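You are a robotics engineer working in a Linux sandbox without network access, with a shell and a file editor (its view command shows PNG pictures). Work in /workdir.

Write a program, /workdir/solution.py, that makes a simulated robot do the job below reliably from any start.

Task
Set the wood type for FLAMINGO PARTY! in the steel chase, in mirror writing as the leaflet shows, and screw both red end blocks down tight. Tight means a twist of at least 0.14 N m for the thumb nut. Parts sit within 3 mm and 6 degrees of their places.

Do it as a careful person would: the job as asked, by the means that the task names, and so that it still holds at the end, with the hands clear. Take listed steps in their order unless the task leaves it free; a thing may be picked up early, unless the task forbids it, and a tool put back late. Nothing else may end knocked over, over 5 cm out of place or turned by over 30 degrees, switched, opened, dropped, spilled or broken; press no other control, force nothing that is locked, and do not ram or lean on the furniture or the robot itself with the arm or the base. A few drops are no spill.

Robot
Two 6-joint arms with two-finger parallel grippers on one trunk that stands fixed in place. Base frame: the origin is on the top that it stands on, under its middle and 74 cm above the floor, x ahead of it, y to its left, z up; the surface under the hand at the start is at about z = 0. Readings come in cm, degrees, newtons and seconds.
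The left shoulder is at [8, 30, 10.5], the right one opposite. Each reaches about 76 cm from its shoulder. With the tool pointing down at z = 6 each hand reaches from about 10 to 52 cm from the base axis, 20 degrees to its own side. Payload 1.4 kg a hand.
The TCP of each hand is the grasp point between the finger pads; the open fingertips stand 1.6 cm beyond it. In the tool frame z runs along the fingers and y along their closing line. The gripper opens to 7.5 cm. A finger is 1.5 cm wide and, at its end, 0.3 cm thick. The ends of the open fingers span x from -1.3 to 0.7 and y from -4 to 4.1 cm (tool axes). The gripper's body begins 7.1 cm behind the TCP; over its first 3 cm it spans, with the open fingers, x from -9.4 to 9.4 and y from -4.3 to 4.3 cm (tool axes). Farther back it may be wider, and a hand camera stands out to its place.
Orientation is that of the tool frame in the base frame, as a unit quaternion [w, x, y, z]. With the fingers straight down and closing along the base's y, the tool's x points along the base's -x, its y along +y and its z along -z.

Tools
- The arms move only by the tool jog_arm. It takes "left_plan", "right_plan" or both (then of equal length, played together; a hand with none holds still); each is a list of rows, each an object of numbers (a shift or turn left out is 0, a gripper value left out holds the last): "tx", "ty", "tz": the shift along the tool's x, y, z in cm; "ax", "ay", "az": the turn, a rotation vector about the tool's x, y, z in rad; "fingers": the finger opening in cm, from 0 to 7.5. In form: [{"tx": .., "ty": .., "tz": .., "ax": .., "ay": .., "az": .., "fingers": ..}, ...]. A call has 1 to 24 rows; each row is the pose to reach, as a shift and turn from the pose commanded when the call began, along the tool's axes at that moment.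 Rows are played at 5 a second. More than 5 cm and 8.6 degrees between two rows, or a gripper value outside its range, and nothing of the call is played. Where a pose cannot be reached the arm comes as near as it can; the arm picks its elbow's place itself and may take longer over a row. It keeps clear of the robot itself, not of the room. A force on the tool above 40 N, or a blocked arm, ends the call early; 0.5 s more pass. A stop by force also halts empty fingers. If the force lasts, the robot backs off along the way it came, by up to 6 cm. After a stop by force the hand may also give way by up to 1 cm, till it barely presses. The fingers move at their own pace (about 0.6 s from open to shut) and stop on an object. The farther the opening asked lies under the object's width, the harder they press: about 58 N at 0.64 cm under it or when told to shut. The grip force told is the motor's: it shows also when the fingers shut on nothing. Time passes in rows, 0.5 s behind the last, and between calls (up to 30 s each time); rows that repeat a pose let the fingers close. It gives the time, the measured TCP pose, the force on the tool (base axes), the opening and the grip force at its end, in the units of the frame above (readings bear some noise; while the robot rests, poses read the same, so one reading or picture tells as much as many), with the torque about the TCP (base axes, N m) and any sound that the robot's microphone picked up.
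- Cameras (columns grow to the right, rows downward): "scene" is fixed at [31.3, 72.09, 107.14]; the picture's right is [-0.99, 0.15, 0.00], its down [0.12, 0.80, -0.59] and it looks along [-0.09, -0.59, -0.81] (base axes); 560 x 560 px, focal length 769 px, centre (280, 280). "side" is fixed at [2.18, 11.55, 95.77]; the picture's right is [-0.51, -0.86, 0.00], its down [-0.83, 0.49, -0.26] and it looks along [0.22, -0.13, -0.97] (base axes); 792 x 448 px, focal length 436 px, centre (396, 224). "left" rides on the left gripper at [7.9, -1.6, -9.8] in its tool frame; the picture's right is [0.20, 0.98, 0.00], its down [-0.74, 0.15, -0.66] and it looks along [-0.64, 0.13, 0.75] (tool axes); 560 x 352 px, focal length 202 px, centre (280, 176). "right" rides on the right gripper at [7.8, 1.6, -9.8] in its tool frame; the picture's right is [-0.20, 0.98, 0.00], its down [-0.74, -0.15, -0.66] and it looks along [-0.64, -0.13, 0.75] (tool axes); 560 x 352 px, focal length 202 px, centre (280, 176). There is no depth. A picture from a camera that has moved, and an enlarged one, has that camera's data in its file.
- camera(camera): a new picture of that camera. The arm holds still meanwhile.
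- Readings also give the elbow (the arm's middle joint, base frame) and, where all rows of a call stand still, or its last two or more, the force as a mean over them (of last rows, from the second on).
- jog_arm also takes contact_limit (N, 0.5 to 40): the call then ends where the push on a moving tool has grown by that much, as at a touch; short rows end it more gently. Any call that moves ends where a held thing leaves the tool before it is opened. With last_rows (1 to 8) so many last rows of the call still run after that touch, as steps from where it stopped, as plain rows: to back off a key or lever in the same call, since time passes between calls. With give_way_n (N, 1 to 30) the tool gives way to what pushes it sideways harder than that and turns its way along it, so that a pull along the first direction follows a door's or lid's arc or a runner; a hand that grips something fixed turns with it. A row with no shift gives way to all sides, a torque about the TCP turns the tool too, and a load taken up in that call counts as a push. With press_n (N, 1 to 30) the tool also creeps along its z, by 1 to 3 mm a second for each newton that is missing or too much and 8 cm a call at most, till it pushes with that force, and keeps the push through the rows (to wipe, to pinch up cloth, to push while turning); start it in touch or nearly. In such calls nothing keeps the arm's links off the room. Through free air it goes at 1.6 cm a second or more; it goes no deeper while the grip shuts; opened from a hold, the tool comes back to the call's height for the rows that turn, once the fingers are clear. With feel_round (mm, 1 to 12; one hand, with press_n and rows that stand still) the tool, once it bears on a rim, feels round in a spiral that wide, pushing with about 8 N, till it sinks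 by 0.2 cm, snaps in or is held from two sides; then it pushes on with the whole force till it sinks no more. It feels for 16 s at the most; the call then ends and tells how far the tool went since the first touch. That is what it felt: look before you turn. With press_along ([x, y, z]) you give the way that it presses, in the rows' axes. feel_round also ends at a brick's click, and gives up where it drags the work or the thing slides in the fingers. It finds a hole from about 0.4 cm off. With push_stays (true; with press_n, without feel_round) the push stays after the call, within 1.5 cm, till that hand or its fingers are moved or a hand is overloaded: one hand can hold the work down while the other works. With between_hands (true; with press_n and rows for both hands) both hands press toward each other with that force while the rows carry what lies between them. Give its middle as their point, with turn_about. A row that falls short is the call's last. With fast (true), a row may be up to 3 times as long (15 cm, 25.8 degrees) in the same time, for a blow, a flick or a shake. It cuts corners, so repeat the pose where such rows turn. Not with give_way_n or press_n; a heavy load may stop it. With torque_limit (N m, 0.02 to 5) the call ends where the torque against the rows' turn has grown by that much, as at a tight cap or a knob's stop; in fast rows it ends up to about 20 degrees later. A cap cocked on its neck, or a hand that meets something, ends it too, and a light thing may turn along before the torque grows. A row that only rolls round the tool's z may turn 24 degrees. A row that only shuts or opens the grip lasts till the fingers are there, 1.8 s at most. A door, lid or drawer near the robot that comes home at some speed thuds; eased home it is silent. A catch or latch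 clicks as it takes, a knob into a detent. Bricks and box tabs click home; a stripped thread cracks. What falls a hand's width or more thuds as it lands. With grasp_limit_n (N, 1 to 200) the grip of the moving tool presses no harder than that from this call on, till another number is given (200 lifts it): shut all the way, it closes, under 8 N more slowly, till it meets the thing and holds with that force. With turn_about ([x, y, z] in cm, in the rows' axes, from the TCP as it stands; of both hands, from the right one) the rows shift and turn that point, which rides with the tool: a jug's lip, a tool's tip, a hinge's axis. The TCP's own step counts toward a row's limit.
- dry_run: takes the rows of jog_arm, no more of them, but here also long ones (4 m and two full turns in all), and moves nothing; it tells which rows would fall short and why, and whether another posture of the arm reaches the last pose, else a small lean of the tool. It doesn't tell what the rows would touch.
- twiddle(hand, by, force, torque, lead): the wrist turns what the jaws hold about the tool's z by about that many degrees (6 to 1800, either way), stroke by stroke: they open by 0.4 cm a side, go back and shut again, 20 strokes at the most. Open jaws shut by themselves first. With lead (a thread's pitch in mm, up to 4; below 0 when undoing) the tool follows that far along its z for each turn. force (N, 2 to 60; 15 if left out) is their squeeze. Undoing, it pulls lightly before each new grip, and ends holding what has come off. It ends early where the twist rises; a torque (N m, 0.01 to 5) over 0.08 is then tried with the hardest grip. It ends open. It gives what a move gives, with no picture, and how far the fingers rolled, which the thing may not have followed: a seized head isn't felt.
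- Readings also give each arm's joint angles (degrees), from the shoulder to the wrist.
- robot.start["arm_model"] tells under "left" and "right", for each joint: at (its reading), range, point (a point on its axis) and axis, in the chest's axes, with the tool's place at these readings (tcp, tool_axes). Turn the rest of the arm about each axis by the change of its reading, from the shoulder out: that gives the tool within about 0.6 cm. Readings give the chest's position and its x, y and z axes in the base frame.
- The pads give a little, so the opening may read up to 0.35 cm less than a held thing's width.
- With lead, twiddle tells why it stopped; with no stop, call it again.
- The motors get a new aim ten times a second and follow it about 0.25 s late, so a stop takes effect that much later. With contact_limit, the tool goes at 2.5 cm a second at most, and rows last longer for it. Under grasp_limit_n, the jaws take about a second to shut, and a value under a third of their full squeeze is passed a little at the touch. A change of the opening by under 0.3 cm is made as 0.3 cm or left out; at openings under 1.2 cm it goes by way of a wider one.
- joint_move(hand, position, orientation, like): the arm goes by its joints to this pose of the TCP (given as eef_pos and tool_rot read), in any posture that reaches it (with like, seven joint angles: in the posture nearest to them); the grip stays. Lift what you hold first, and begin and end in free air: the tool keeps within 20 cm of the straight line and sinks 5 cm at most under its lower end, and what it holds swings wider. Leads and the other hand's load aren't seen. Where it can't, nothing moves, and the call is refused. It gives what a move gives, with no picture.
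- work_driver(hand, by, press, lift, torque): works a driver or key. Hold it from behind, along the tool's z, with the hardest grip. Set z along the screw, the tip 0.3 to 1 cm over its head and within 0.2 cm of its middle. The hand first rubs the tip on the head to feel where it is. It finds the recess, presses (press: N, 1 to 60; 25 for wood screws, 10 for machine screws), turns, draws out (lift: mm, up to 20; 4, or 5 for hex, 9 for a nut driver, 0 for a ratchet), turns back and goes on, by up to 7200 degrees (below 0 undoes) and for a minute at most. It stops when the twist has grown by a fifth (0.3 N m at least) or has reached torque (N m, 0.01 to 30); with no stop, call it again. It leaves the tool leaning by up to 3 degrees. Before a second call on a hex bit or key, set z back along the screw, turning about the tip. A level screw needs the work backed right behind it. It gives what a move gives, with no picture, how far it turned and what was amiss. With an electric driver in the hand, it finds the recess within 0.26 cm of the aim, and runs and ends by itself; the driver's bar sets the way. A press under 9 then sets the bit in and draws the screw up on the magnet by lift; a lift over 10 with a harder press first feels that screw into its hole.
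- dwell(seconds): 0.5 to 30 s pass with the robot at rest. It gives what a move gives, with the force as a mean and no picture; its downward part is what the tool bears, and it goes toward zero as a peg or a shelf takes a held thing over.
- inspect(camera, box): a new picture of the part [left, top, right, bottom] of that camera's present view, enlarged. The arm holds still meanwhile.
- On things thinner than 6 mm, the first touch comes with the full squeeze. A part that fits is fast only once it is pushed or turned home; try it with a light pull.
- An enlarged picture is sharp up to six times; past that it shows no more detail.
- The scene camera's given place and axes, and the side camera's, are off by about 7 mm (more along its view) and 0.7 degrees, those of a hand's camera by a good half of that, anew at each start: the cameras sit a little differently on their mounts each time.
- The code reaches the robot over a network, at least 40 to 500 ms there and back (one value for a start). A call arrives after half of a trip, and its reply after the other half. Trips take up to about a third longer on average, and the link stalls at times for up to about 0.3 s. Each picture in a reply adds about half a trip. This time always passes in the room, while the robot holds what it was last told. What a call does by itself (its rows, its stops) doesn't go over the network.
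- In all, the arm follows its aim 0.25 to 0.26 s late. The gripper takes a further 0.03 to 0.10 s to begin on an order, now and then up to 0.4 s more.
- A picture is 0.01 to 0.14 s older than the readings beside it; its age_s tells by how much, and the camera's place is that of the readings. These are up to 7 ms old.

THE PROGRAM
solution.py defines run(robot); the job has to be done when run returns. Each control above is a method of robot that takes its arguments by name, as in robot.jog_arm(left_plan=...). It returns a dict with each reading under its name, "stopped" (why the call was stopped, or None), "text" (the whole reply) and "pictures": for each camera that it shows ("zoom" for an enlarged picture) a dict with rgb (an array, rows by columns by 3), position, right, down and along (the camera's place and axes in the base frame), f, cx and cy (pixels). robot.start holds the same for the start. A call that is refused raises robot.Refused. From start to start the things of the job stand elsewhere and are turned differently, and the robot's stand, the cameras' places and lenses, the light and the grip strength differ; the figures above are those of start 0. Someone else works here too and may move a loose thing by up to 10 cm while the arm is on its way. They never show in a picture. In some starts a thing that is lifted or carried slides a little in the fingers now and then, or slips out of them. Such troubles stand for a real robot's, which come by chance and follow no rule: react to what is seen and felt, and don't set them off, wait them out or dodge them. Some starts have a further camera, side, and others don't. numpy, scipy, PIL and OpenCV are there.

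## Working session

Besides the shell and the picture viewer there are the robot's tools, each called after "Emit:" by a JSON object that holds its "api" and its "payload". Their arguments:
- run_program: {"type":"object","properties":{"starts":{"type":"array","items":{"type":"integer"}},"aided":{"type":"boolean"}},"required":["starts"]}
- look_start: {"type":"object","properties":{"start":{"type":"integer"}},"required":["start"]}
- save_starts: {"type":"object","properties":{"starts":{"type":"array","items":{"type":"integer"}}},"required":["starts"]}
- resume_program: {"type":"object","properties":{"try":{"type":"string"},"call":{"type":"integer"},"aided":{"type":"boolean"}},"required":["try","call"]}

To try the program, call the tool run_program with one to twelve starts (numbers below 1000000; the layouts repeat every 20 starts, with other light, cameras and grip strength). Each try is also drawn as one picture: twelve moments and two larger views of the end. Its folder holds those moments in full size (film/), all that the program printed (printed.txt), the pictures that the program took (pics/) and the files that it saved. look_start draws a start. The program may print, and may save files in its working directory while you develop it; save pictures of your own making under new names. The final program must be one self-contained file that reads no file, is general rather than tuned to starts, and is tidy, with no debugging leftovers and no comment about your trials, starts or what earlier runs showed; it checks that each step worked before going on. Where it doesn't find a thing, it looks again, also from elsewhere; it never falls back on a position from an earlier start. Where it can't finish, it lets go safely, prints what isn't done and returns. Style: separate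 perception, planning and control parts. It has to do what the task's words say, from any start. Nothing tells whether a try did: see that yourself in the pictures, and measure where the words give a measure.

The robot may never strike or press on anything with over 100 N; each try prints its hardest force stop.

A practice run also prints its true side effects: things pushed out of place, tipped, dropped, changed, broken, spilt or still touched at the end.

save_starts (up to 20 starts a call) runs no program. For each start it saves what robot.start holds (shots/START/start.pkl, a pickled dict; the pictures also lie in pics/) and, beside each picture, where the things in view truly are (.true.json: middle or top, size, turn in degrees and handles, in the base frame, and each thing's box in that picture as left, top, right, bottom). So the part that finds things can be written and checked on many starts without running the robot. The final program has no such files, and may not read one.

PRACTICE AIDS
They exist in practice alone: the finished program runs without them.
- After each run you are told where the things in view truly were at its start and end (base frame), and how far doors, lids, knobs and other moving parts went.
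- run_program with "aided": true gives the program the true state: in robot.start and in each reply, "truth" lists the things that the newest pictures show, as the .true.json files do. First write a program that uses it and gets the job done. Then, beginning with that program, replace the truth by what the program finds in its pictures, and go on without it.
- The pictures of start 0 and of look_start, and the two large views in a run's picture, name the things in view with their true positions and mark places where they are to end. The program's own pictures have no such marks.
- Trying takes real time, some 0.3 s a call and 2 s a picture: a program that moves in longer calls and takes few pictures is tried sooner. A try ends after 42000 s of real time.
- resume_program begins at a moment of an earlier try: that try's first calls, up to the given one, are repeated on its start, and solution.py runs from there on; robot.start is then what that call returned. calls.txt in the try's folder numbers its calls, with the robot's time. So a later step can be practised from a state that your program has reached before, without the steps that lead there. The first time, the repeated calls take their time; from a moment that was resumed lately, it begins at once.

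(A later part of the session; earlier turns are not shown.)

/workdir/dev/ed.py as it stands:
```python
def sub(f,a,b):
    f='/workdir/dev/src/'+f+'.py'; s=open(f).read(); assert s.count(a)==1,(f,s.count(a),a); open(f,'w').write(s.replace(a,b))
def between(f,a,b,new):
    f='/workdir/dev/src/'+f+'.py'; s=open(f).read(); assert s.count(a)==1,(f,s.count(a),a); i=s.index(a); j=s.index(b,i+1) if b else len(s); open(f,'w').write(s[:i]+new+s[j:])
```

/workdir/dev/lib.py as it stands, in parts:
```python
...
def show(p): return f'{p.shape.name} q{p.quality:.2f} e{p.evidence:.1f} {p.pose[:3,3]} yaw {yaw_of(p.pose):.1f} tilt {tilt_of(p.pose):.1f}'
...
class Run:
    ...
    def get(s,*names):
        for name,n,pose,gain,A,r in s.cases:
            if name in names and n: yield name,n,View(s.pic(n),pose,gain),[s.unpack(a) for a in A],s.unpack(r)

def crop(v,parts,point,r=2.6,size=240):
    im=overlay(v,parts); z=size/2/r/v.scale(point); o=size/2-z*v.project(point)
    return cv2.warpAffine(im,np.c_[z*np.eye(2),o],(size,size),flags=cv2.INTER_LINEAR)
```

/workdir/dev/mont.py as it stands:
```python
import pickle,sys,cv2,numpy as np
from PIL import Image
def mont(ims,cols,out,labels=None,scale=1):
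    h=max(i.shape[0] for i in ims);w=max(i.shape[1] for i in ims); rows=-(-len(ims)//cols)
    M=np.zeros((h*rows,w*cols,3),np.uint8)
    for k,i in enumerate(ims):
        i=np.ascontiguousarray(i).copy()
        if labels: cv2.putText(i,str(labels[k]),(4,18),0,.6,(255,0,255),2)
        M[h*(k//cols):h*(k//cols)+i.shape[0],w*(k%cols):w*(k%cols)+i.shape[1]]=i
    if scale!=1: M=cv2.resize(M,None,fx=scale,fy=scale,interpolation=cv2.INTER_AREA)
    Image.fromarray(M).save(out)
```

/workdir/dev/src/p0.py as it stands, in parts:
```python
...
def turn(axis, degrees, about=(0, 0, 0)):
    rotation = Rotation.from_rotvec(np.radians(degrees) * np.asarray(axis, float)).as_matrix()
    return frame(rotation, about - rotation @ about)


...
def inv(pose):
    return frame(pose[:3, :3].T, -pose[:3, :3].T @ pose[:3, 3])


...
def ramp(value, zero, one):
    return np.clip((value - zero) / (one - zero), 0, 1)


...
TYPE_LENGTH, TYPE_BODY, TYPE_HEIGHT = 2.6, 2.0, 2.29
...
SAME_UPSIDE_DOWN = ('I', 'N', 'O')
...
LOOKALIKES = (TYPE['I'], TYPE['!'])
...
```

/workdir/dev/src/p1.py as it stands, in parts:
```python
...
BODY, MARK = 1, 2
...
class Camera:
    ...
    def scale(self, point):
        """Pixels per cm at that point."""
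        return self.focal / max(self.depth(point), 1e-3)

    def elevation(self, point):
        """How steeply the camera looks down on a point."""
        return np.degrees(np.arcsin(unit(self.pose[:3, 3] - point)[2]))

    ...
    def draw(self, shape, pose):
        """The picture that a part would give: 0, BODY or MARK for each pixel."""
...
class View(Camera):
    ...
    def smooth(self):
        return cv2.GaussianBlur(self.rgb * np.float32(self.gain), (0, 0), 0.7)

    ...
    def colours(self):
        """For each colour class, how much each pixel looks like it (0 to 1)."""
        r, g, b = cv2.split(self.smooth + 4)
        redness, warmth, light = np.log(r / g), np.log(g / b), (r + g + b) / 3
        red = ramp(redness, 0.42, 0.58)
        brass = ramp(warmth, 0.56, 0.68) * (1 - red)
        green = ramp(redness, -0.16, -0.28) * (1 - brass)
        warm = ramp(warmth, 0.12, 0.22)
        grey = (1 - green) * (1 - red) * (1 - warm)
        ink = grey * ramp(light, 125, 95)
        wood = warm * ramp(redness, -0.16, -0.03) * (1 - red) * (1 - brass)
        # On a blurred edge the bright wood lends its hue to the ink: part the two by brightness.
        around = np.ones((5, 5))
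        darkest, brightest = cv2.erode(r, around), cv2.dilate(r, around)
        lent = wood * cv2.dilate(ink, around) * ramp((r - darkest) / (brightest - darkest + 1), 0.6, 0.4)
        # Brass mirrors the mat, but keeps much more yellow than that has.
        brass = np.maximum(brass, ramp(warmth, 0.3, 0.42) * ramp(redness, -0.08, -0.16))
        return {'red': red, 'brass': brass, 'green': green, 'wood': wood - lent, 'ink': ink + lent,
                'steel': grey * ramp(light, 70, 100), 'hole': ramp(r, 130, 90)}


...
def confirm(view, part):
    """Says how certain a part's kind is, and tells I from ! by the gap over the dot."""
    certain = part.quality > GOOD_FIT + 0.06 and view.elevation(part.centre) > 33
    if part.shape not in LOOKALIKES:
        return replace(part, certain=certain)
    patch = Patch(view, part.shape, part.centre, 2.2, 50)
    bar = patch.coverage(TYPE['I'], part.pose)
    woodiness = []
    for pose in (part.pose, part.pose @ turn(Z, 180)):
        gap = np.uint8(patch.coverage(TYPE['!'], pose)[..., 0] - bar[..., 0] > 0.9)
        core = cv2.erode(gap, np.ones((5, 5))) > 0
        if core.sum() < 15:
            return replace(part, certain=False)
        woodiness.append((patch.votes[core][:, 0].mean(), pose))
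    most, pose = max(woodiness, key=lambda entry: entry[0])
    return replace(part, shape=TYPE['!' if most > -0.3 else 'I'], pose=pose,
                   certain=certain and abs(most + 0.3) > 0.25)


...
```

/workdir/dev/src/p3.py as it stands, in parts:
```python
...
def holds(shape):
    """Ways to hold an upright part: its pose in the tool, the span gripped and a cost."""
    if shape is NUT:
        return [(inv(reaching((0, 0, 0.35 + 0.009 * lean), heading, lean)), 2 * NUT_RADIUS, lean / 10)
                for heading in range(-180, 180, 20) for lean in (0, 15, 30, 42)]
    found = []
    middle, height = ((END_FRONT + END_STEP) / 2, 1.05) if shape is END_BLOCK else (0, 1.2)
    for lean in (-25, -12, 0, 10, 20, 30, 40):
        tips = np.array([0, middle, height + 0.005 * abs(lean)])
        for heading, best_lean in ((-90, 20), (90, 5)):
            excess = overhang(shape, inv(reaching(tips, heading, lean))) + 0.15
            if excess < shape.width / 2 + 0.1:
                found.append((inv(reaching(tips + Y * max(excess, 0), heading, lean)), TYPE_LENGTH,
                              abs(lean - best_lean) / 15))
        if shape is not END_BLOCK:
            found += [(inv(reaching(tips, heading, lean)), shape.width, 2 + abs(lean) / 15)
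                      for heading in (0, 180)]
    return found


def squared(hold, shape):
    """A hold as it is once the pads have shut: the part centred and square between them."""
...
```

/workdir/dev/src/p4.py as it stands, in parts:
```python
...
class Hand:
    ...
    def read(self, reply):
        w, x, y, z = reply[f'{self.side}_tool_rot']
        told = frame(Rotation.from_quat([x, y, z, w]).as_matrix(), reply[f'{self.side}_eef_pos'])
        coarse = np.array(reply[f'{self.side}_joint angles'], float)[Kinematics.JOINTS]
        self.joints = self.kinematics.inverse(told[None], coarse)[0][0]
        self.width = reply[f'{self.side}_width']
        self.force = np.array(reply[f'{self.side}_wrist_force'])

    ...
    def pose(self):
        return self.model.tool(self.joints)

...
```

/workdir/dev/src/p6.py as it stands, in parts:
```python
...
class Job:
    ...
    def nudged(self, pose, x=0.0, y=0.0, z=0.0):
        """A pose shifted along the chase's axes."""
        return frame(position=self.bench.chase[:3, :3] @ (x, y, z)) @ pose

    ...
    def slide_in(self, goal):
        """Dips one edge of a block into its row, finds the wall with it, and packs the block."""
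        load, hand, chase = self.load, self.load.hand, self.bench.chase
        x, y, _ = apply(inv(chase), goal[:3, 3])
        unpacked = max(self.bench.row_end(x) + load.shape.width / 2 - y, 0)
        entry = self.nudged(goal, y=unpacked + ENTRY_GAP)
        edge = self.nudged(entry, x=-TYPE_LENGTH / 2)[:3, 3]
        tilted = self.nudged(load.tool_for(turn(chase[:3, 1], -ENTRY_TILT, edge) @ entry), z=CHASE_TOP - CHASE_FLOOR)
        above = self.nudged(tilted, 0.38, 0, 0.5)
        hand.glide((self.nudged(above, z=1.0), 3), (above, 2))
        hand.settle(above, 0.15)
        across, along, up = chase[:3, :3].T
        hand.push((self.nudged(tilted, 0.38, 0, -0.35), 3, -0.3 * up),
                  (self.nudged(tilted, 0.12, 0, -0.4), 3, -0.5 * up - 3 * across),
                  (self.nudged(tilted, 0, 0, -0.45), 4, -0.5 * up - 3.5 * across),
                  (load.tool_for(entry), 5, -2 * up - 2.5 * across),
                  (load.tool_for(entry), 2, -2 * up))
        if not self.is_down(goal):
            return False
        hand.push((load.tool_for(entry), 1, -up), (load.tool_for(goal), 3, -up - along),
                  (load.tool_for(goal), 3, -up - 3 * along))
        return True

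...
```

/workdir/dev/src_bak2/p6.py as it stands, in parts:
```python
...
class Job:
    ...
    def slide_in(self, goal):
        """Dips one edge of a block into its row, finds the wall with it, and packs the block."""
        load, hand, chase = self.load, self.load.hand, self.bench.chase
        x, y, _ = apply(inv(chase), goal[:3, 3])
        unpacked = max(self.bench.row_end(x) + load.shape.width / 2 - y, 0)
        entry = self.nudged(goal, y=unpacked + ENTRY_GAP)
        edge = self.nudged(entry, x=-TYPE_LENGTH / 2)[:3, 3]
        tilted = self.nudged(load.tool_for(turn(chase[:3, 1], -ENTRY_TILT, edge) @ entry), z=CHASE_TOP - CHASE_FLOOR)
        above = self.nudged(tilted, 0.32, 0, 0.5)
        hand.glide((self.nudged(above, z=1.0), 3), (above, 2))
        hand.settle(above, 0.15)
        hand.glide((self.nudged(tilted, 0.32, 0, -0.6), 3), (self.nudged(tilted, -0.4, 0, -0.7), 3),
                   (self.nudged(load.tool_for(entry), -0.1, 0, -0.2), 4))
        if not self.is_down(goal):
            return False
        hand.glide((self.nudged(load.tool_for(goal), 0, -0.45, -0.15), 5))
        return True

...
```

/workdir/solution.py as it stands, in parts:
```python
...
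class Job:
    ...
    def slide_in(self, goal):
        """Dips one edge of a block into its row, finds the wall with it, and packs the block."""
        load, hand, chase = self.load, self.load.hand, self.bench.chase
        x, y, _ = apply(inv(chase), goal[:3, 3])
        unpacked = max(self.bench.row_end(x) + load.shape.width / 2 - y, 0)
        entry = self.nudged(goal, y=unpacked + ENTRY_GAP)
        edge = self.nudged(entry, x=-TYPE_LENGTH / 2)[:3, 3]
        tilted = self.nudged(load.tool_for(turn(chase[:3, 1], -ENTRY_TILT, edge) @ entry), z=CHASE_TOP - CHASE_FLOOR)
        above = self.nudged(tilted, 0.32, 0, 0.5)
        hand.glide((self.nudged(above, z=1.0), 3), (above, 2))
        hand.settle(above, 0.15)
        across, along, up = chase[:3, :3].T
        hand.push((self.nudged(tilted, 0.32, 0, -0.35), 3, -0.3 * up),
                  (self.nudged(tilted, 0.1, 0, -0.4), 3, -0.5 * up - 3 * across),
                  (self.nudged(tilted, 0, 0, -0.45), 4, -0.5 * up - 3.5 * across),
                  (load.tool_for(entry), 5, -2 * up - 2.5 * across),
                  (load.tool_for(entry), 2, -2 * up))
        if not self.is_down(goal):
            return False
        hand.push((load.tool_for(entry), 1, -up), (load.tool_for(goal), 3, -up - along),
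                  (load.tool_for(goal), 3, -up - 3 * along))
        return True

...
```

Emit:
{"api": "resume_program", "payload": {"try": "013_start7", "call": 50}}

```text
start 7: the program ran to its end; ended at 175 s after 79 calls; force stops 0; side effects: ty is still touched; picture: runs/016_start7/film.png
truly, at the start (base frame, cm): type chase middle [31.9, -9.1, 1.7], turned -90.0 degrees; letter block middle [26.2, -30.0, 1.8], turned 20.0 degrees; letter block middle [34.3, -25.8, 1.8], turned -90.0 degrees; letter block middle [41.4, 12.8, 1.8], turned -90.0 degrees; letter block middle [34.3, -31.4, 1.8], turned -90.0 degrees; letter block middle [41.4, 7.2, 1.8], turned -90.0 degrees; letter block middle [34.3, -37.0, 1.8], turned -90.0 degrees; letter block middle [41.3, -31.4, 1.8], turned -90.0 degrees; letter block middle [34.4, 12.8, 1.8], turned -90.0 degrees; flamingo block middle [34.4, 18.4, 1.8], turned -90.0 degrees; letter block middle [27.4, 7.3, 1.8], turned -90.0 degrees; letter block middle [18.1, -42.6, 1.2], turned 28.0 degrees; letter block middle [34.4, 7.2, 1.8], turned -90.0 degrees; letter block middle [27.3, -25.7, 1.8], turned -90.0 degrees; letter block middle [27.4, 18.5, 1.8], turned -90.0 degrees; exclamation block middle [41.3, -25.8, 1.8], turned -90.0 degrees
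truly, at the end (base frame, cm): type chase middle [31.8, -9.1, 1.7], turned -90.0 degrees; letter block middle [34.2, -17.7, 5.2], turned -91.0 degrees; letter block middle [34.3, -25.8, 1.8], turned -90.0 degrees; letter block middle [41.4, 12.8, 1.8], turned -90.0 degrees; letter block middle [34.3, -31.4, 1.8], turned -90.0 degrees; letter block middle [41.4, 7.2, 1.8], turned -90.0 degrees; letter block middle [34.3, -37.0, 1.8], turned -90.0 degrees; letter block middle [41.3, -31.4, 1.8], turned -90.0 degrees; letter block middle [34.4, 12.8, 1.8], turned -90.0 degrees; flamingo block middle [34.4, 18.4, 1.8], turned -90.0 degrees; letter block middle [27.4, 7.3, 1.8], turned -90.0 degrees; letter block middle [18.1, -42.6, 1.2], turned 28.0 degrees; letter block middle [34.4, 7.2, 1.8], turned -90.0 degrees; letter block middle [27.3, -25.7, 1.8], turned -90.0 degrees; letter block middle [27.4, 18.5, 1.8], turned -90.0 degrees; exclamation block middle [41.3, -25.8, 1.8], turned -90.0 degrees
0 0 0 True [-0.06 -0.28  0.04] 0.1 [-5.02  0.16] [0.2 2.6 1.4]
0.2 0 0 True [-0.07 -0.29  0.02] 0.1 [-5.03  0.16] [-0.1  2.7  4.7]
-0.2 0 0 True [-0.17 -0.22  0.05] -0.0 [-5.05  0.15] [1.2 3.  1.9]
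0.35 0 0 True [-0.03 -0.11  0.11] 0.5 [-5.05  0.15] [-0.6  3.1  2.8]
0 3 0 True [-0.11 -0.14  0.11] 3.0 [-5.06  0.16] [1.  2.6 1.9]
0.1 -3 0 False [0.03 0.49 0.74] -2.3 [-5.06  0.15] [-1.4 -0.7  7.6]
-0.3 0 0 False [-0.32  0.47  0.92] 0.1 [-5.04  0.15] [ 0.7 -1.7  8. ]
0 0 0.2 True [-0.11 -0.13  0.19] 0.3 [-5.06  0.16] [0.  3.1 0.5]
0.1 0 -0.2 True [-0.08 -0.06  0.09] 0.3 [-5.07  0.14] [-0.9  2.9  4.6]
0 0 0 True [-0.08 -0.08  0.13] 0.1 [-5.08  0.15] [-0.5  3.   1.5]
calls 79 t 174.5 cpu 4
```

```bash
cd /workdir/dev; python - <<'E'
from ed import *
s=open('src/p6.py').read()
s=s.replace("self.nudged(tilted, 0.32,","self.nudged(tilted, 0.38,").replace("self.nudged(tilted, 0.1, 0, -0.4)","self.nudged(tilted, 0.12, 0, -0.4)")
open('src/p6.py','w').write(s)
E
cat > tr.sh <<'E'
#!/bin/bash
# tr.sh RUN from to [grep -v pattern]
awk -v a=$2 -v b=$3 '{n=substr($1,2)+0; if(n>=a&&n<=b)print}' /workdir/runs/$1/trace.txt | grep -Ev "${4:-glide|fit_chase|  look |CKPT|recover|report  inter}" | sed -E 's/ t[0-9]+ / /; s/ +/ /g' | cut -c1-${W:-190}
E
chmod +x tr.sh; ./tr.sh 013_start7 355 526 'glide|fit_chase|  look |CKPT|recover|report  inter|slide_in|fetch'
```

```text
#357 fit_seated -> <M q0.70 [-2.31 -2.98 0.36 y0.1 t1.9]>
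#357 report seated M [-0.01 0.04 -0.06] 1.88 0.7046641 -> None
#357 bring_to_seat [2.70 -3.20 0.42 y0.0 t0.0] -> True
#357 install M [2.70 -3.20 0.42 y0.0 t0.0] -> None
#357 find I None -> None
#360 choose_grasp I [2.70 -1.56 0.42 y0.0 t0.0] -> (G(left c1.7 d1 o4.0 [4.54 17.37 2.80 y-90.7 t20.1]) <I? q0.94 [4.52 16.47 -0.00 y-0.7 t0.1]>)
#363 recognise -> <I? q0.74 [4.49 16.45 0.00 y179.6 t0.2]>
#363 identify -> <I? q0.74 [4.49 16.45 0.01 y179.5 t0.3]>
#363 find I [ 4.52 16.47 1.14] -> None
#365 choose_grasp I [2.70 -1.56 0.42 y0.0 t0.0] -> (G(right c2.0 d1 o4.0 [4.52 -16.29 2.80 y90.4 t0.0]) <!? q0.92 [4.52 -16.49 -0.00 y0.4 t0.0]>)
#368 identify -> <! q0.90 [4.49 -16.47 -0.00 y-0.3 t0.1]>
#368 find I [ 4.52 -16.49 1.14] -> None
#370 choose_grasp I [2.70 -1.56 0.42 y0.0 t0.0] -> (G(left c7.1 d0 o4.0 [4.50 16.41 2.83 y-90.4 t10.2]) <I? q0.74 [4.49 16.45 0.01 y179.5 t0.3]>)
#373 identify -> <I? q0.86 [4.49 16.46 0.01 y180.0 t0.2]>
#376 grip left 0 w 2.46 [4.53 16.43 2.85 y-89.9 t10.1]
#377 bring_to_seat [2.70 -1.56 0.42 y0.0 t0.0] -> False
#381 fit_held -> <I q0.88 [3.62 15.71 3.12 y-30.3 t1.1]>
#384 grip left 4.00 w 3.98 [4.15 16.19 2.74 y60.2 t10.3]
#385 put_aside [2.70 -1.56 0.42 y0.0 t0.0] -> None
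#385 find I [ 4.04 16.03 -0.09] -> None
#386 ! dry_run None {'left hand would fall short': 'row 6, 7 (row 6: joint 6 at its end (1 is at the shoulder); short by 1.2 cm and 150.0 degrees; another posture of the arm reaches the last
#387 ! dry_run None {'left hand would fall short': 'row 6, 7 (row 6: joint 6 at its end (1 is at the shoulder); short by 1.1 cm and 152.0 degrees; another posture of the arm reaches the last
#388 ! dry_run None {'left hand would fall short': 'row 6, 7 (row 6: joint 6 at its end (1 is at the shoulder); short by 1.2 cm and 148.0 degrees; another posture of the arm reaches the last
#391 choose_grasp I [2.70 -1.56 0.42 y0.0 t0.0] -> (G(right c5.5 d1 o4.0 [3.98 15.96 2.80 y60.0 t20.0]) <I q1.00 [4.00 16.00 0.00 y-30.0 t0.0]>)
#394 identify -> <I q0.89 [4.04 16.04 -0.00 y-30.0 t0.2]>
#401 grip right 0 w 2.46 [3.99 16.16 2.95 y60.2 t20.1]
#406 fit_held -> <I q0.85 [-1.98 -0.95 3.72 y0.3 t1.0]>
#414 fit_held -> <I q0.84 [-2.26 -1.09 3.68 y0.1 t0.5]>
#424 fit_held -> <I q0.76 [-2.31 -1.25 3.53 y0.1 t0.2]>
#431 fit_held -> <I q0.80 [-2.45 -1.36 3.40 y0.1 t0.1]>
#438 fit_held -> <I q0.82 [-2.27 -1.35 3.51 y0.1 t0.1]>
#442 bring_to_seat [2.70 -1.56 0.42 y0.0 t0.0] -> False
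#446 fit_held -> <I q0.71 [3.89 -9.98 3.43 y0.0 t0.3]>
#449 grip right 4.00 w 3.98 [4.03 -9.80 2.67 y89.6 t19.6]
#450 put_aside [2.70 -1.56 0.42 y0.0 t0.0] -> None
#450 find I [ 4.04 -9.91 0.1 ] -> None
#451 choose_grasp I [2.70 -1.56 0.42 y0.0 t0.0] -> (G(right c1.5 d1 o4.0 [4.00 -9.80 2.80 y90.0 t0.0]) <I q1.00 [4.00 -10.00 0.00 y0.0 t0.0]>)
#455 identify -> <I q0.88 [4.05 -9.90 -0.00 y179.6 t0.3]>
#455 find I [ 4. -10. 1.15] -> None
#456 ! dry_run None {'right hand would fall short': 'row 6, 7 (row 6: joint 6 at its end (1 is at the shoulder); short by 1.0 cm and 127.0 degrees; another posture of the arm reaches the las
#457 ! dry_run None {'right hand would fall short': 'row 6, 7 (row 6: joint 6 at its end (1 is at the shoulder); short by 0.9 cm and 126.0 degrees; another posture of the arm reaches the las
#458 ! dry_run None {'right hand would fall short': 'row 6, 7 (row 6: joint 6 at its end (1 is at the shoulder); short by 1.0 cm and 125.0 degrees; another posture of the arm reaches the las
#459 ! dry_run None {'right hand would fall short': 'row 6, 7 (row 6: joint 6 at its end (1 is at the shoulder); short by 1.0 cm and 128.0 degrees; another posture of the arm reaches the las
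#460 ! dry_run None {'right hand would fall short': 'row 6, 7 (row 6: joint 6 at its end (1 is at the shoulder); short by 1.0 cm and 129.0 degrees; another posture of the arm reaches the las
#461 choose_grasp I [2.70 -1.56 0.42 y0.0 t0.0] -> (G(right c6.1 d0 o4.0 [4.05 -10.79 2.81 y89.6 t19.8]) <I q0.88 [4.05 -9.90 -0.00 y179.6 t0.3]>)
#464 recognise -> <I? q0.73 [4.05 -9.90 -0.00 y179.8 t0.1]>
#464 identify -> <I? q0.75 [4.05 -9.90 -0.00 y179.8 t0.2]>
#467 grip right 0 w 2.48 [4.07 -10.80 2.72 y89.8 t19.5]
#468 bring_to_seat [2.70 -1.56 0.42 y0.0 t0.0] -> False
#473 fit_held -> <I q0.78 [4.02 -9.80 3.49 y0.3 t0.9]>
#476 grip right 4.00 w 3.98 [3.99 -9.21 2.83 y-90.2 t18.6]
#477 put_aside [2.70 -1.56 0.42 y0.0 t0.0] -> None
#477 find I [ 3.99 -9.93 0.13] -> None
#478 choose_grasp I [2.70 -1.56 0.42 y0.0 t0.0] -> (G(right c1.5 d1 o4.0 [4.00 -9.80 2.80 y90.0 t0.0]) <I q1.00 [4.00 -10.00 0.00 y0.0 t0.0]>)
#483 identify -> <I q0.88 [3.91 -9.87 0.00 y179.8 t0.3]>
#484 find I [ 4. -10. 1.15] -> None
#485 ! dry_run None {'right hand would fall short': 'row 6, 7 (row 6: joint 6 at its end (1 is at the shoulder); short by 1.0 cm and 127.0 degrees; another posture of the arm reaches the las
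#486 ! dry_run None {'right hand would fall short': 'row 6, 7 (row 6: joint 6 at its end (1 is at the shoulder); short by 0.9 cm and 126.0 degrees; another posture of the arm reaches the las
#487 ! dry_run None {'right hand would fall short': 'row 6, 7 (row 6: joint 6 at its end (1 is at the shoulder); short by 0.9 cm and 125.0 degrees; another posture of the arm reaches the las
#488 ! dry_run None {'right hand would fall short': 'row 6, 7 (row 6: joint 6 at its end (1 is at the shoulder); short by 1.0 cm and 128.0 degrees; another posture of the arm reaches the las
#489 ! dry_run None {'right hand would fall short': 'row 6, 7 (row 6: joint 6 at its end (1 is at the shoulder); short by 1.0 cm and 129.0 degrees; another posture of the arm reaches the las
#490 choose_grasp I [2.70 -1.56 0.42 y0.0 t0.0] -> (G(right c6.1 d0 o4.0 [3.91 -10.76 2.81 y89.8 t19.7]) <I q0.88 [3.91 -9.87 0.00 y179.8 t0.3]>)
#493 recognise -> <!? q0.73 [3.92 -9.86 -0.01 y-180.0 t0.1]>
#493 identify -> <I? q0.74 [3.92 -9.86 -0.00 y180.0 t0.4]>
#496 grip right 0 w 2.48 [3.93 -10.82 2.77 y90.2 t19.5]
#497 bring_to_seat [2.70 -1.56 0.42 y0.0 t0.0] -> False
#502 fit_held -> <I q0.63 [3.98 -9.90 3.51 y0.7 t0.9]>
#505 grip right 4.00 w 3.98 [4.02 -9.09 2.87 y-90.6 t18.9]
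#506 put_aside [2.70 -1.56 0.42 y0.0 t0.0] -> None
#506 find I [ 4.02 -9.9 0.13] -> None
#507 ! dry_run None {'right hand would fall short': 'row 6, 7 (row 6: joint 6 at its end (1 is at the shoulder); short by 1.2 cm and 172.0 degrees; another posture of the arm reaches the las
#508 ! dry_run None {'right hand would fall short': 'row 6, 7 (row 6: joint 6 at its end (1 is at the shoulder); short by 1.3 cm and 170.0 degrees; another posture of the arm reaches the las
#509 choose_grasp I [2.70 -1.56 0.42 y0.0 t0.0] -> (G(right c2.1 d1 o4.0 [4.00 -10.05 2.80 y90.0 t20.0]) <I q1.00 [4.00 -10.00 0.00 y0.0 t0.0]>)
#513 recognise -> <!? q0.76 [4.00 -9.82 -0.00 y179.7 t0.1]>
#513 identify -> <!? q0.76 [4.00 -9.82 -0.00 y179.7 t0.1]>
#514 find I [ 4. -10. 1.15] -> None
#515 ! dry_run None {'right hand would fall short': 'row 6, 7 (row 6: joint 6 at its end (1 is at the shoulder); short by 1.1 cm and 136.0 degrees; another posture of the arm reaches the las
#516 ! dry_run None {'right hand would fall short': 'row 6, 7 (row 6: joint 6 at its end (1 is at the shoulder); short by 1.1 cm and 134.0 degrees; another posture of the arm reaches the las
#517 choose_grasp I [2.70 -1.56 0.42 y0.0 t0.0] -> (G(right c2.4 d1 o4.0 [4.00 -9.78 2.80 y-90.3 t19.9]) <!? q0.76 [4.00 -9.82 -0.00 y179.7 t0.1]>)
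#521 identify -> <I? q0.85 [4.00 -9.93 0.00 y179.8 t0.2]>
#524 grip right 0 w 2.48 [3.90 -10.04 2.75 y-90.3 t10.0]
#526 ! dry_run None {'right hand would fall short': 'row 6, 7 (row 6: joint 6 at its end (1 is at the shoulder); short by 1.4 cm and 183.0 degrees; another posture of the arm reaches the las
#526 bring_to_seat [2.70 -1.56 0.42 y0.0 t0.0] -> False
#526 install RAISED GiveUp("the I didn't go into its place")
#526 Traceback (most recent call last):
```

```bash
cd /workdir/dev; cat > t24.py <<'E'
from lib import *
ims=[]
for rn,ns in (('013_start7',(363,368,373,464,493,513)),('013_start18',(327,352,359)),('013_start3',(141,518)),('013_start1',(148,))):
    R=Run(rn)
    for name,n,v,A,r in R.get('identify'):
        if n in ns:
            print(rn,n,show(r),r.certain,'elev %.0f scale %.0f'%(v.elevation(r.centre),v.scale(r.centre)),'| was',show(A[1]))
            ims.append(crop(v,[],r.centre,2.4,240))
cv2.imwrite('/tmp/m.png',np.vstack([np.hstack(ims[i:i+6]) for i in (0,6)])[...,::-1])
E
python t24.py
```

```text
013_start7 363 I q0.74 e0.0 [ 4.49 16.45  0.01] yaw 179.5 tilt 0.3 False elev 44 scale 60 | was I q0.94 e0.0 [ 4.52 16.47 -0.  ] yaw -0.7 tilt 0.1
013_start7 368 ! q0.90 e0.0 [  4.49 -16.47  -0.  ] yaw -0.3 tilt 0.1 True elev 63 scale 60 | was ! q0.92 e0.0 [  4.52 -16.49  -0.  ] yaw 0.4 tilt 0.0
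013_start7 373 I q0.86 e0.0 [ 4.49 16.46  0.01] yaw 180.0 tilt 0.2 False elev 54 scale 59 | was I q0.74 e0.0 [ 4.49 16.45  0.01] yaw 179.5 tilt 0.3
013_start7 464 I q0.75 e0.0 [ 4.05 -9.9  -0.  ] yaw 179.8 tilt 0.2 False elev 46 scale 60 | was I q0.88 e0.0 [ 4.05 -9.9  -0.  ] yaw 179.6 tilt 0.3
013_start7 493 I q0.74 e0.0 [ 3.92 -9.86 -0.  ] yaw 180.0 tilt 0.4 False elev 46 scale 60 | was I q0.88 e0.0 [ 3.91 -9.87  0.  ] yaw 179.8 tilt 0.3
013_start7 513 ! q0.76 e0.0 [ 4.   -9.82 -0.  ] yaw 179.7 tilt 0.1 False elev 47 scale 59 | was I q1.00 e0.0 [  4. -10.   0.] yaw 0.0 tilt 0.0
013_start18 327 ! q0.90 e0.0 [  4.49 -16.48   0.  ] yaw -0.0 tilt 0.2 True elev 62 scale 60 | was ! q0.91 e0.0 [  4.51 -16.49  -0.  ] yaw 0.5 tilt 0.0
013_start18 352 I q0.75 e0.0 [ 6.04 15.86  0.  ] yaw 150.3 tilt 0.1 False elev 45 scale 59 | was I q1.00 e0.0 [ 6. 16.  0.] yaw -30.0 tilt 0.0
013_start18 359 I q0.81 e0.0 [ 6.06 15.89  0.01] yaw 150.5 tilt 0.3 False elev 51 scale 59 | was I q0.75 e0.0 [ 6.04 15.86  0.  ] yaw 150.3 tilt 0.1
013_start3 141 ! q0.88 e0.0 [  4.49 -16.47   0.  ] yaw 0.3 tilt 0.2 True elev 63 scale 59 | was ! q0.91 e0.0 [  4.52 -16.48  -0.01] yaw 0.9 tilt 0.1
013_start3 518 ! q-0.98 e0.0 [-10.84  23.25   0.  ] yaw -75.0 tilt 0.0 False elev 48 scale 63 | was balloon q0.95 e0.0 [-9.49 22.09 -0.  ] yaw -0.6 tilt 0.0
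013_start1 148 I q0.72 e0.0 [ 4.49 16.51  0.01] yaw -0.1 tilt 0.1 False elev 44 scale 60 | was I q0.94 e0.0 [ 4.52 16.47 -0.  ] yaw 179.4 tilt 0.1
```

View /tmp/m.png

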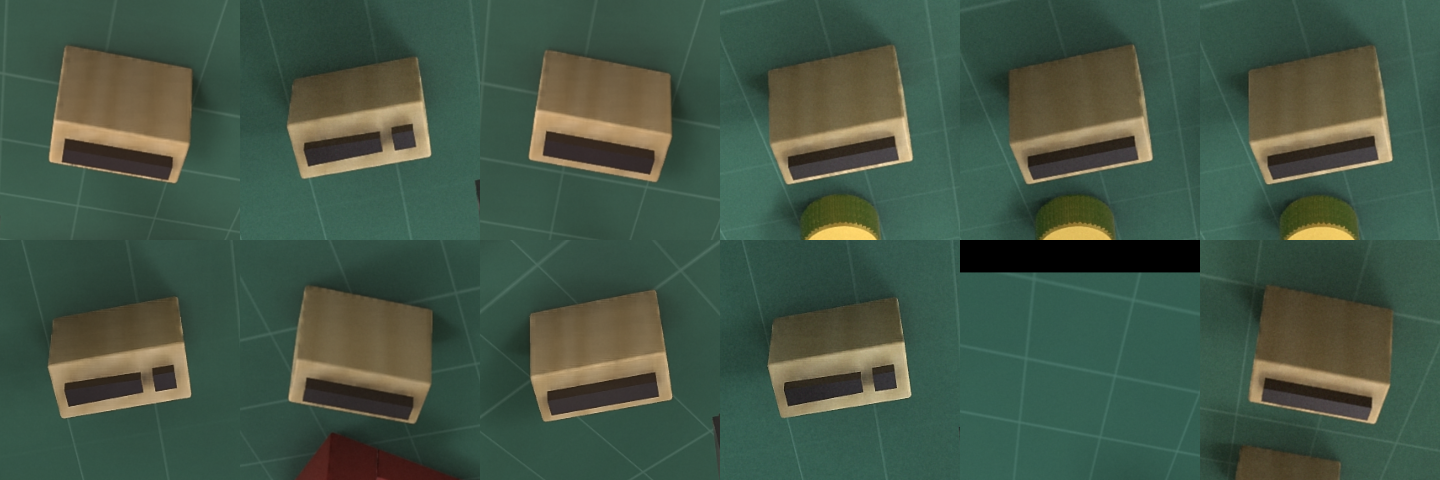

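```bash
cd /workdir/dev; cat > t25.py <<'E'
from lib import *
for rn in ('013_start7','013_start18','013_start3','013_start1','007_start5','007_start2','006_start0','004_start11'):
    R=Run(rn); rows=[]
    for name,n,v,A,r in R.get('identify','fit_held'):
        if r.shape.body!='wood' or r.quality<0.7: continue
        d=v.draw(r.shape,r.pose); k=np.ones((7,7))
        body=cv2.erode(np.uint8(d==BODY),k)>0; mark=cv2.erode(np.uint8(d==MARK),k)>0
        light=v.smooth.mean(2); w=v.colours['wood']>0.5
        if (mark&w).sum()>30 and name=='identify': rows.append([np.percentile(light[body&w],3),np.percentile(light[body&w],97),np.percentile(light[mark&w],50),np.percentile(light[mark&w],90),np.median(light[mark&~w]),(mark&w).sum()/mark.sum()])
    rows=np.array(rows); print(rn,len(rows)); 
    if len(rows): print(' min',rows.min(0),'med',np.median(rows,0),'max',rows.max(0))
E
python t25.py
```

```text
013_start7 18
 min [ 56.74 144.81  28.86  31.43  39.92   0.02] med [ 86.09 169.18  42.04  45.29  49.74   0.1 ] max [107.61 182.41  49.12  51.28  65.37   0.33]
013_start18 27
 min [ 60.36 135.08  28.48  31.78  38.54   0.02] med [ 79.08 163.35  37.82  40.78  48.84   0.12] max [104.8  182.64  44.68  51.23  59.72   0.32]
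013_start3 20
 min [ 49.24 143.88  22.61  28.95  40.1    0.03] med [ 77.76 162.9   36.25  39.53  48.66   0.14] max [ 96.85 191.49  44.45  51.08  65.97   0.22]
013_start1 20
 min [ 49.12 140.33  24.44  26.74  40.67   0.02] med [ 76.47 166.75  35.53  38.92  49.3    0.15] max [106.52 189.53  44.95  52.24  71.58   0.32]
007_start5 0
007_start2 0
006_start0 2
 min [ 69.09 133.1   31.04  34.28  37.15   0.15] med [ 69.27 133.53  31.22  44.78  37.99   0.18] max [ 69.45 133.96  31.41  55.28  38.84   0.21]Traceback (most recent call last):
  File "/workdir/dev/t25.py", line 3, in <module>
    R=Run(rn); rows=[]
  File "/workdir/dev/lib.py", line 24, in __init__
    L=stream(rundir(r)+'/calls.pkl'); s.start=L[0]; s.calls=[None]+[c for c in L[1:] if not isinstance(c[2],str)]; s.name=r
  File "/workdir/dev/lib.py", line 17, in stream
    with open(path,'rb') as f:
         ~~~~^^^^^^^^^^^
FileNotFoundError: [Errno 2] No such file or directory: '/workdir/runs/004_start11/calls.pkl'
```

```bash
cd /workdir/dev; python - <<'E'
from ed import *
sub('p1',"""        # Brass mirrors the mat,""","""        wood, ink = wood - lent, ink + lent
        # The flank of a raised face takes on the wood's hue too, but is darker than any wood.
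        wood, ink = wood * ramp(light, 36, 48), ink + wood * ramp(light, 60, 48)
        # Brass mirrors the mat,""")
sub('p1',"'wood': wood - lent, 'ink': ink + lent,","'wood': wood, 'ink': ink,")
sub('p1',"woodiness.append((patch.votes[core][:, 0].mean(), pose))","woodiness.append((patch.votes[core].mean(0) @ (0.5, -0.5), pose))")
sub('p3',"""                      for heading in (0, 180)]
    return found
""","""                      for heading in (0, 180)]
    if shape.name in SAME_UPSIDE_DOWN:
        found += [(hold @ turn(Z, 180), span, cost) for hold, span, cost in found if span == TYPE_LENGTH]
    return found
""")
E
cat > t26.py <<'E'
from lib import *
import inspect
src=inspect.getsource(confirm) if 0 else None
W=[]
_max=max
def max(*a,**k):
    r=_max(*a,**k)
    if 'key' in k and isinstance(r,tuple) and len(r)==2 and np.ndim(r[0])==0 and np.shape(r[1])==(4,4): W.append(r[0])
    return r
import lib; lib.max=max
for rn in sys.argv[1:]:
    R=Run(rn); dq=[]; out=[]
    for name,n,v,A,r in R.get('identify','recognise'):
        if r.shape.body!='wood' : continue
        W.clear(); p=globals()[name](v,*A)
        if p.quality>0.6: dq.append((p.quality,r.quality))
        if p.shape in LOOKALIKES and p.quality>0.5: out.append(f'{p.shape.name}{"" if p.certain else "?"}@{p.pose[1,3]:.0f}:q{p.quality:.2f},w{W[-1] if W else 9:.2f},s{v.scale(p.centre):.0f}')
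        elif p.shape is not r.shape and _max(p.quality,r.quality)>0.6: print(' changed',n,show(r),'->',show(p))
    dq=np.array(dq); print(rn,len(dq),'q mean new/old',dq.mean(0),'min',dq.min(0),*out)
E
python t26.py 013_start7 013_start18 & python t26.py 013_start1 013_start3 007_start5 006_start0; wait
```

```text
013_start7 38 q mean new/old [0.93 0.87] min [0.85 0.73] I?@16:q0.93,w9.00,s30 I?@16:q0.94,w9.00,s32 !?@-16:q0.93,w9.00,s32 !?@-16:q0.92,w9.00,s33 I@16:q0.96,w-0.74,s60 I@16:q0.96,w-0.73,s60 !@-16:q0.94,w1.00,s60 I@16:q0.94,w-0.76,s59 I@16:q0.95,w-0.78,s60 I@-10:q0.94,w-0.82,s59 I@-10:q0.96,w-0.86,s60 I@-10:q0.96,w-0.87,s60 I@-10:q0.94,w-0.85,s59 I@-10:q0.96,w-0.99,s60 I@-10:q0.96,w-0.99,s60 I@-10:q0.95,w-0.95,s59 I@-10:q0.95,w-0.95,s59 I@-10:q0.93,w-0.71,s59
013_start18 48 q mean new/old [0.94 0.87] min [0.85 0.75] I@16:q0.92,w-0.99,s32 !?@-16:q0.92,w9.00,s35 !?@-16:q0.91,w9.00,s32 !@-16:q0.94,w1.00,s60 I@16:q0.94,w-0.68,s60 I@16:q0.97,w-0.89,s59 I@16:q0.97,w-0.89,s59 I@16:q0.94,w-0.70,s59 I@16:q0.94,w-0.70,s59 I@16:q0.95,w-0.73,s59 I@16:q0.95,w-0.73,s59 I@-4:q0.94,w-0.85,s59 I@-4:q0.95,w-0.84,s59 !@-16:q0.94,w1.00,s60
013_start1 39 q mean new/old [0.94 0.88] min [0.86 0.72] I?@16:q0.94,w9.00,s32 !?@-17:q0.90,w9.00,s32 I@17:q0.96,w-0.96,s60 I@17:q0.96,w-0.96,s60 I@16:q0.96,w-0.84,s60 I@16:q0.96,w-0.85,s60 !@-17:q0.93,w1.00,s59 !@-8:q0.94,w1.00,s59 !@-8:q0.94,w1.00,s59
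013_start3 38 q mean new/old [0.93 0.89] min [0.66 0.67] I?@9:q0.66,w9.00,s31 !?@-16:q0.91,w9.00,s32 !@-16:q0.93,w1.00,s59 I@9:q0.95,w-0.99,s32 I@10:q0.96,w-0.87,s59 I@6:q0.94,w-0.81,s60 !@-16:q0.94,w0.99,s59
007_start5 21 q mean new/old [0.89 0.89] min [0.69 0.7 ] I?@16:q0.91,w9.00,s31 I?@16:q0.94,w9.00,s32 !?@-16:q0.73,w9.00,s32 !?@-16:q0.90,w9.00,s32 !@-17:q0.91,w0.92,s32 I?@17:q0.94,w9.00,s32
 changed 26 R q0.89 e0.0 [ -2.51 -27.96   0.01] yaw 179.6 tilt 0.2 -> N q0.90 e10.0 [ -2.51 -27.88   0.01] yaw -0.3 tilt 0.3
 changed 24 A q0.94 e0.0 [ -2.51 -22.21   0.01] yaw 179.6 tilt 0.2 -> M q0.97 e10.8 [ -2.51 -22.25   0.01] yaw -0.2 tilt 0.3
 changed 46 F q0.92 e0.0 [-2.49 16.43  0.  ] yaw 1.1 tilt 0.1 -> R q0.94 e8.8 [-2.48 16.59  0.  ] yaw 0.1 tilt 0.1
 changed 64 N q0.95 e0.0 [ -2.5  -22.32   0.  ] yaw -1.4 tilt 0.1 -> M q0.89 e11.5 [ -2.51 -22.22   0.  ] yaw -0.1 tilt 0.1
 changed 74 A q0.88 e0.0 [ -2.23 -22.75   0.01] yaw -179.5 tilt 0.0 -> M q0.95 e9.1 [ -2.1  -22.87   0.01] yaw -0.4 tilt 0.1
006_start0 30 q mean new/old [0.93 0.89] min [0.83 0.42] I?@16:q0.93,w9.00,s30 !?@-16:q0.91,w9.00,s32 I?@16:q0.93,w9.00,s32 !?@-17:q0.83,w1.00,s27 !?@-17:q0.95,w1.00,s29 I@16:q0.93,w-1.00,s32 !?@-17:q0.95,w9.00,s32
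```

```bash
cd /workdir/dev; python - <<'E'
from ed import *
sub('p1',"TYPE['!' if most > -0.3 else 'I']","TYPE['!' if most > 0 else 'I']")
sub('p1',"abs(most + 0.3) > 0.25","abs(most) > 0.4")
E
V='glide|fit_chase|  look |CKPT|recover|report  inter|slide_in|fetch|grip|find|dry_run|! jog|fit_seated|recognise'
W=150 ./tr.sh 013_start18 905 980 "$V"; echo; W=150 ./tr.sh 013_start1 775 1000 "$V" | sed 's/-> None//'
```

```text
#907 identify -> <thumb nut q0.91 [8.17 -20.16 -0.00 y4.3 t0.1]>
#921 fit_held -> <thumb nut q0.57 [-1.71 8.57 3.07 y39.5 t1.0]>
#921 bring_to_seat [2.70 8.31 1.32 y0.0 t0.0] -> False
#925 fit_held -> <thumb nut q0.87 [-2.07 13.86 3.68 y0.0 t2.6]>
#929 put_aside [2.70 8.31 1.32 y0.0 t0.0] -> None
#930 choose_grasp thumb nut [2.70 8.31 1.32 y0.0 t0.0] -> (G(right c1.0 d1 o3.3 [-2.00 14.00 1.95 y40.0 t0.0]) <thumb nut q1.00 [-2.00 14.00 0.00 y0.0
#933 identify -> <thumb nut q0.92 [-2.35 14.13 -0.00 y-7.4 t0.0]>
#943 fit_held -> <thumb nut q0.63 [-2.16 8.74 2.73 y40.6 t1.8]>
#943 bring_to_seat [2.70 8.31 1.32 y0.0 t0.0] -> False
#947 fit_held -> <thumb nut q0.89 [-1.97 13.79 3.47 y0.2 t2.0]>
#951 put_aside [2.70 8.31 1.32 y0.0 t0.0] -> None
#952 choose_grasp thumb nut [2.70 8.31 1.32 y0.0 t0.0] -> (G(right c1.0 d1 o3.3 [-2.00 14.00 1.95 y40.0 t0.0]) <thumb nut q1.00 [-2.00 14.00 0.00 y0.0
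#956 identify -> <thumb nut q0.91 [-2.34 14.03 -0.01 y9.9 t0.0]>
#967 fit_held -> <thumb nut q0.60 [-2.14 8.98 2.87 y40.7 t0.3]>
#973 report lowered [-2.15 8.55 1.93 y40.0 t0.9] [-2.29 8.46 1.32 y39.9 t0.0] -> None
#978 report nut <thumb nut q-0.54 [-2.29 8.49 2.42 y40.0 t0.3]> 0 -> None
#978 bring_to_seat RAISED Interrupted("the thumb nut isn't on its stud")

#776 report nut <thumb nut q0.36 [-2.30 8.49 1.24 y-40.3 t1.5]> 2 
#778 report seated thumb nut [-0.01 0.01 -0.08] 1.31 0.36912808 
#778 bring_to_seat [2.70 8.31 1.32 y0.0 t0.0] -> True
#778 install thumb nut [2.70 8.31 1.32 y0.0 t0.0] 
#781 choose_grasp thumb nut [-2.70 8.31 1.32 y0.0 t0.0] -> (G(right c1.9 d1 o3.3 [10.38 -10.74 1.95 y54.3 t0.0]) <thumb nut q0.86 [10.38 -10.74 -0.00 
#784 identify -> <thumb nut q0.90 [10.42 -10.70 -0.00 y-4.0 t0.0]>
#794 fit_held -> <thumb nut q0.71 [-8.26 8.21 3.12 y100.2 t32.0]>
#794 bring_to_seat [-2.70 8.31 1.32 y0.0 t0.0] -> False
#798 fit_held -> <thumb nut q0.80 [-8.51 13.87 3.29 y0.3 t2.5]>
#802 put_aside [-2.70 8.31 1.32 y0.0 t0.0] 
#805 choose_grasp thumb nut [-2.70 8.31 1.32 y0.0 t0.0] -> (G(left c1.2 d1 o3.3 [-8.00 14.00 1.95 y-40.0 t0.0]) <thumb nut q1.00 [-8.00 14.00 0.00 y0.
#808 identify -> <thumb nut q0.91 [-8.64 13.79 -0.00 y-2.7 t0.0]>
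#816 fit_held -> <thumb nut q0.85 [-7.57 8.49 3.54 y-40.0 t1.2]>
#818 report lowered [-7.73 8.61 2.00 y-39.8 t0.2] [-7.71 8.49 1.32 y-40.1 t0.0] 
#819 report felt [-7.82 8.61 1.97 y-39.8 t2.9] [-7.71 8.49 1.32 y-40.1 t0.0] 
#825 fit_held -> <thumb nut q0.85 [-7.83 8.54 3.48 y-40.3 t0.3]>
#831 report lowered [-7.71 8.69 2.01 y-40.0 t0.1] [-7.69 8.63 1.32 y-40.0 t0.0] 
#832 report felt [-7.80 8.64 1.97 y-39.9 t2.5] [-7.69 8.63 1.32 y-40.0 t0.0] 
#838 fit_held -> <thumb nut q0.83 [-7.70 8.62 3.40 y-39.9 t0.3]>
#844 report lowered [-7.58 8.42 1.67 y-39.7 t0.3] [-7.58 8.49 1.32 y-40.1 t0.0] 
#849 report nut <thumb nut q0.60 [-7.64 8.46 1.75 y-39.6 t2.3]> 0 
#853 report twist left 54.98 -110.02 164.77 False 1.87 [-7.76 8.46 3.70 y-109.8 t0.4] 
#859 report twist left 54.98 -110.02 164.72 False 1.80 [-7.76 8.52 3.58 y-109.7 t0.4] 
#865 report twist left 54.98 -110.02 164.46 False 1.87 [-7.75 8.55 3.70 y-109.5 t0.5] 
#871 report twist left 54.98 -110.02 164.36 False 1.82 [-7.75 8.48 3.60 y-109.7 t0.5] 
#875 report nut <thumb nut q0.64 [-7.71 8.44 1.57 y-40.0 t1.5]> 0 
#879 report twist left 55.01 -104.99 159.75 False 1.87 [-7.69 8.60 3.53 y-104.8 t0.4] 
#885 report twist left 55.01 -104.99 159.53 False 1.80 [-7.72 8.53 3.46 y-104.7 t0.3] 
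#891 report twist left 55.01 -104.99 159.65 False 1.87 [-7.69 8.60 3.34 y-104.8 t0.7] 
#898 report twist left 55.01 -104.99 159.73 False 1.82 [-7.69 8.60 3.43 y-104.6 t0.2] 
#902 report nut <thumb nut q0.59 [-7.71 8.44 1.39 y-40.4 t1.5]> 0 
#906 report twist left 55.01 -94.99 149.71 False 1.87 [-7.75 8.47 3.11 y-94.3 t0.7] 
#912 report twist left 55.01 -94.99 149.36 False 1.87 [-7.74 8.57 3.19 y-94.0 t0.4] 
#918 report twist left 55.01 -94.99 149.41 False 1.87 [-7.70 8.58 3.31 y-94.4 t0.6] 
#924 report twist left 55.01 -94.99 149.61 False 1.82 [-7.72 8.55 3.17 y-94.3 t0.3] 
#928 report nut <thumb nut q0.60 [-7.69 8.44 1.22 y-39.8 t1.4]> 0 
#932 report twist left 55.02 -94.98 149.68 False 1.80 [-7.68 8.55 3.32 y-94.3 t0.3] 
#940 report twist left 55.02 -94.98 123.18 True 1.80 [-7.70 8.62 3.34 y-67.8 t0.1] 
#944 report nut <thumb nut q0.57 [-7.66 8.47 1.19 y-40.4 t0.7]> 1 
#948 report twist left 55.02 -94.98 2.62 True 1.85 [-7.68 8.54 3.34 y52.9 t0.2] 
#952 report nut <thumb nut q0.38 [-7.68 8.50 1.25 y-40.1 t1.2]> 2 
#954 report seated thumb nut [ 0.02 0.01 -0.08] 1.21 0.39755195 
#954 bring_to_seat [-2.70 8.31 1.32 y0.0 t0.0] -> True
#954 install thumb nut [-2.70 8.31 1.32 y0.0 t0.0] 
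```

```bash
cd /workdir/dev; cat > t27.py <<'E'
from lib import *
ims=[];raw=[]
for rn,ns in (('013_start18',(921,925,943,967,978)),('013_start1',(794,816,776))):
    R=Run(rn)
    for name,n,v,A,r in R.get('fit_held','fit_seated'):
        if n in ns:
            if name=='fit_held':
                e=inv(A[0]@A[2])@r.pose; print(rn,n,show(r),'hold',A[2][:3,3],'->',(inv(A[0])@r.pose)[:3,3])
            ims.append(crop(v,[r],r.centre,1.9,190)); raw.append(crop(v,[],r.centre,1.9,190))
cv2.imwrite('/tmp/m.png',np.vstack([np.hstack(raw),np.hstack(ims)])[...,::-1])
E
python t27.py;  W=150 ./tr.sh 013_start18 964 979 'xxx'
```

```text
013_start18 921 thumb nut q0.57 e0.0 [-1.71  8.57  3.07] yaw 39.5 tilt 1.0 hold [0.07 0.   2.  ] -> [-0.36 -0.08  2.2 ]
013_start18 925 thumb nut q0.87 e0.0 [-2.07 13.86  3.68] yaw 0.0 tilt 2.6 hold [-0.36 -0.08  2.2 ] -> [-0.31 -0.06  2.12]
013_start18 943 thumb nut q0.63 e0.0 [-2.16  8.74  2.73] yaw 40.6 tilt 1.8 hold [0.03 0.   1.86] -> [-0.27 -0.06  2.12]
013_start18 967 thumb nut q0.60 e0.0 [-2.14  8.98  2.87] yaw 40.7 tilt 0.3 hold [0.06 0.   1.95] -> [-0.24 -0.05  2.25]
013_start1 794 thumb nut q0.71 e0.0 [-8.26  8.21  3.12] yaw 100.2 tilt 32.0 hold [-0.05  0.    2.02] -> [-0.24 -0.04  2.21]
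013_start1 816 thumb nut q0.85 e0.0 [-7.57  8.49  3.54] yaw -40.0 tilt 1.2 hold [-0.05  0.    2.01] -> [-0.24  0.04  2.03]
#965 glide right [-2.28 8.51 5.45 y40.0 t0.2] err [ 0.11 0.2 -0.31] [-0.2 0.1 0.3] F [ 0.9 1.8 -0.2] w 1.85
#966 look right V1 [-2.35 8.86 5.12 y40.6 t0.0]
#966 fit_chase -> [-5.01 0.15 -0.00 y-0.1 t0.0]
#967 fit_held -> <thumb nut q0.60 [-2.14 8.98 2.87 y40.7 t0.3]>
#968 glide right [-2.52 8.35 4.93 y39.8 t0.3] err [ 0.09 0.08 -0.31] [0. 0.1 0.1] F [ 2.2 1.5 -0.3] w 1.85
#969 glide right [-2.52 8.35 4.93 y39.8 t0.3] err [-0.1 -0.15 -0.2 ] [-0.5 0.4 -0.1] F [0.2 0.4 0. ] w 1.85
#970 glide right [-2.52 8.35 4.93 y39.8 t0.3] err [0.26 0.2 0.22] [ 0.8 -0.8 0. ] F [-0.5 0.1 -0.6] w 1.85
#971 glide right [-2.52 8.35 4.93 y39.8 t0.3] err [0.07 0.04 0.33] [ 0. -0.5 0. ] F [-0.2 -0.1 -0.5] w 1.85
#972 glide right [-2.52 8.35 4.93 y39.8 t0.3] err [0.1 0.08 0.2 ] [ 0.5 -0.4 -0.1] F [-0.2 0.1 0.4] w 1.85
#973 glide right [-2.52 8.35 3.63 y39.8 t0.3] err [0.12 0.07 0.54] [ 0.5 -0.7 0.1] F [-0.3 0. 1.9] w 1.85
#973 report lowered [-2.15 8.55 1.93 y40.0 t0.9] [-2.29 8.46 1.32 y39.9 t0.0] -> None
#975 grip right 2.82 w 2.85 [-2.39 8.39 4.21 y39.8 t1.1]
#976 glide right [-2.39 8.39 6.21 y39.8 t1.1] err [0. 0.02 0.02] [-0.2 0.1 0.1] F [ 1.1 0.4 -1.5] w 2.85
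#977 look right V1 [-2.34 8.31 6.21 y39.7 t1.0]
#977 fit_chase -> [-5.02 0.17 -0.00 y-0.1 t0.0]
#978 fit_seated -> <thumb nut q-0.54 [-2.29 8.49 2.42 y40.0 t0.3]>
#978 report nut <thumb nut q-0.54 [-2.29 8.49 2.42 y40.0 t0.3]> 0 -> None
#978 bring_to_seat RAISED Interrupted("the thumb nut isn't on its stud")
#978 report interrupted the thumb nut isn't on its stud -> None
#978 recover -> None
#978 CKPT fetch thumb nut
```

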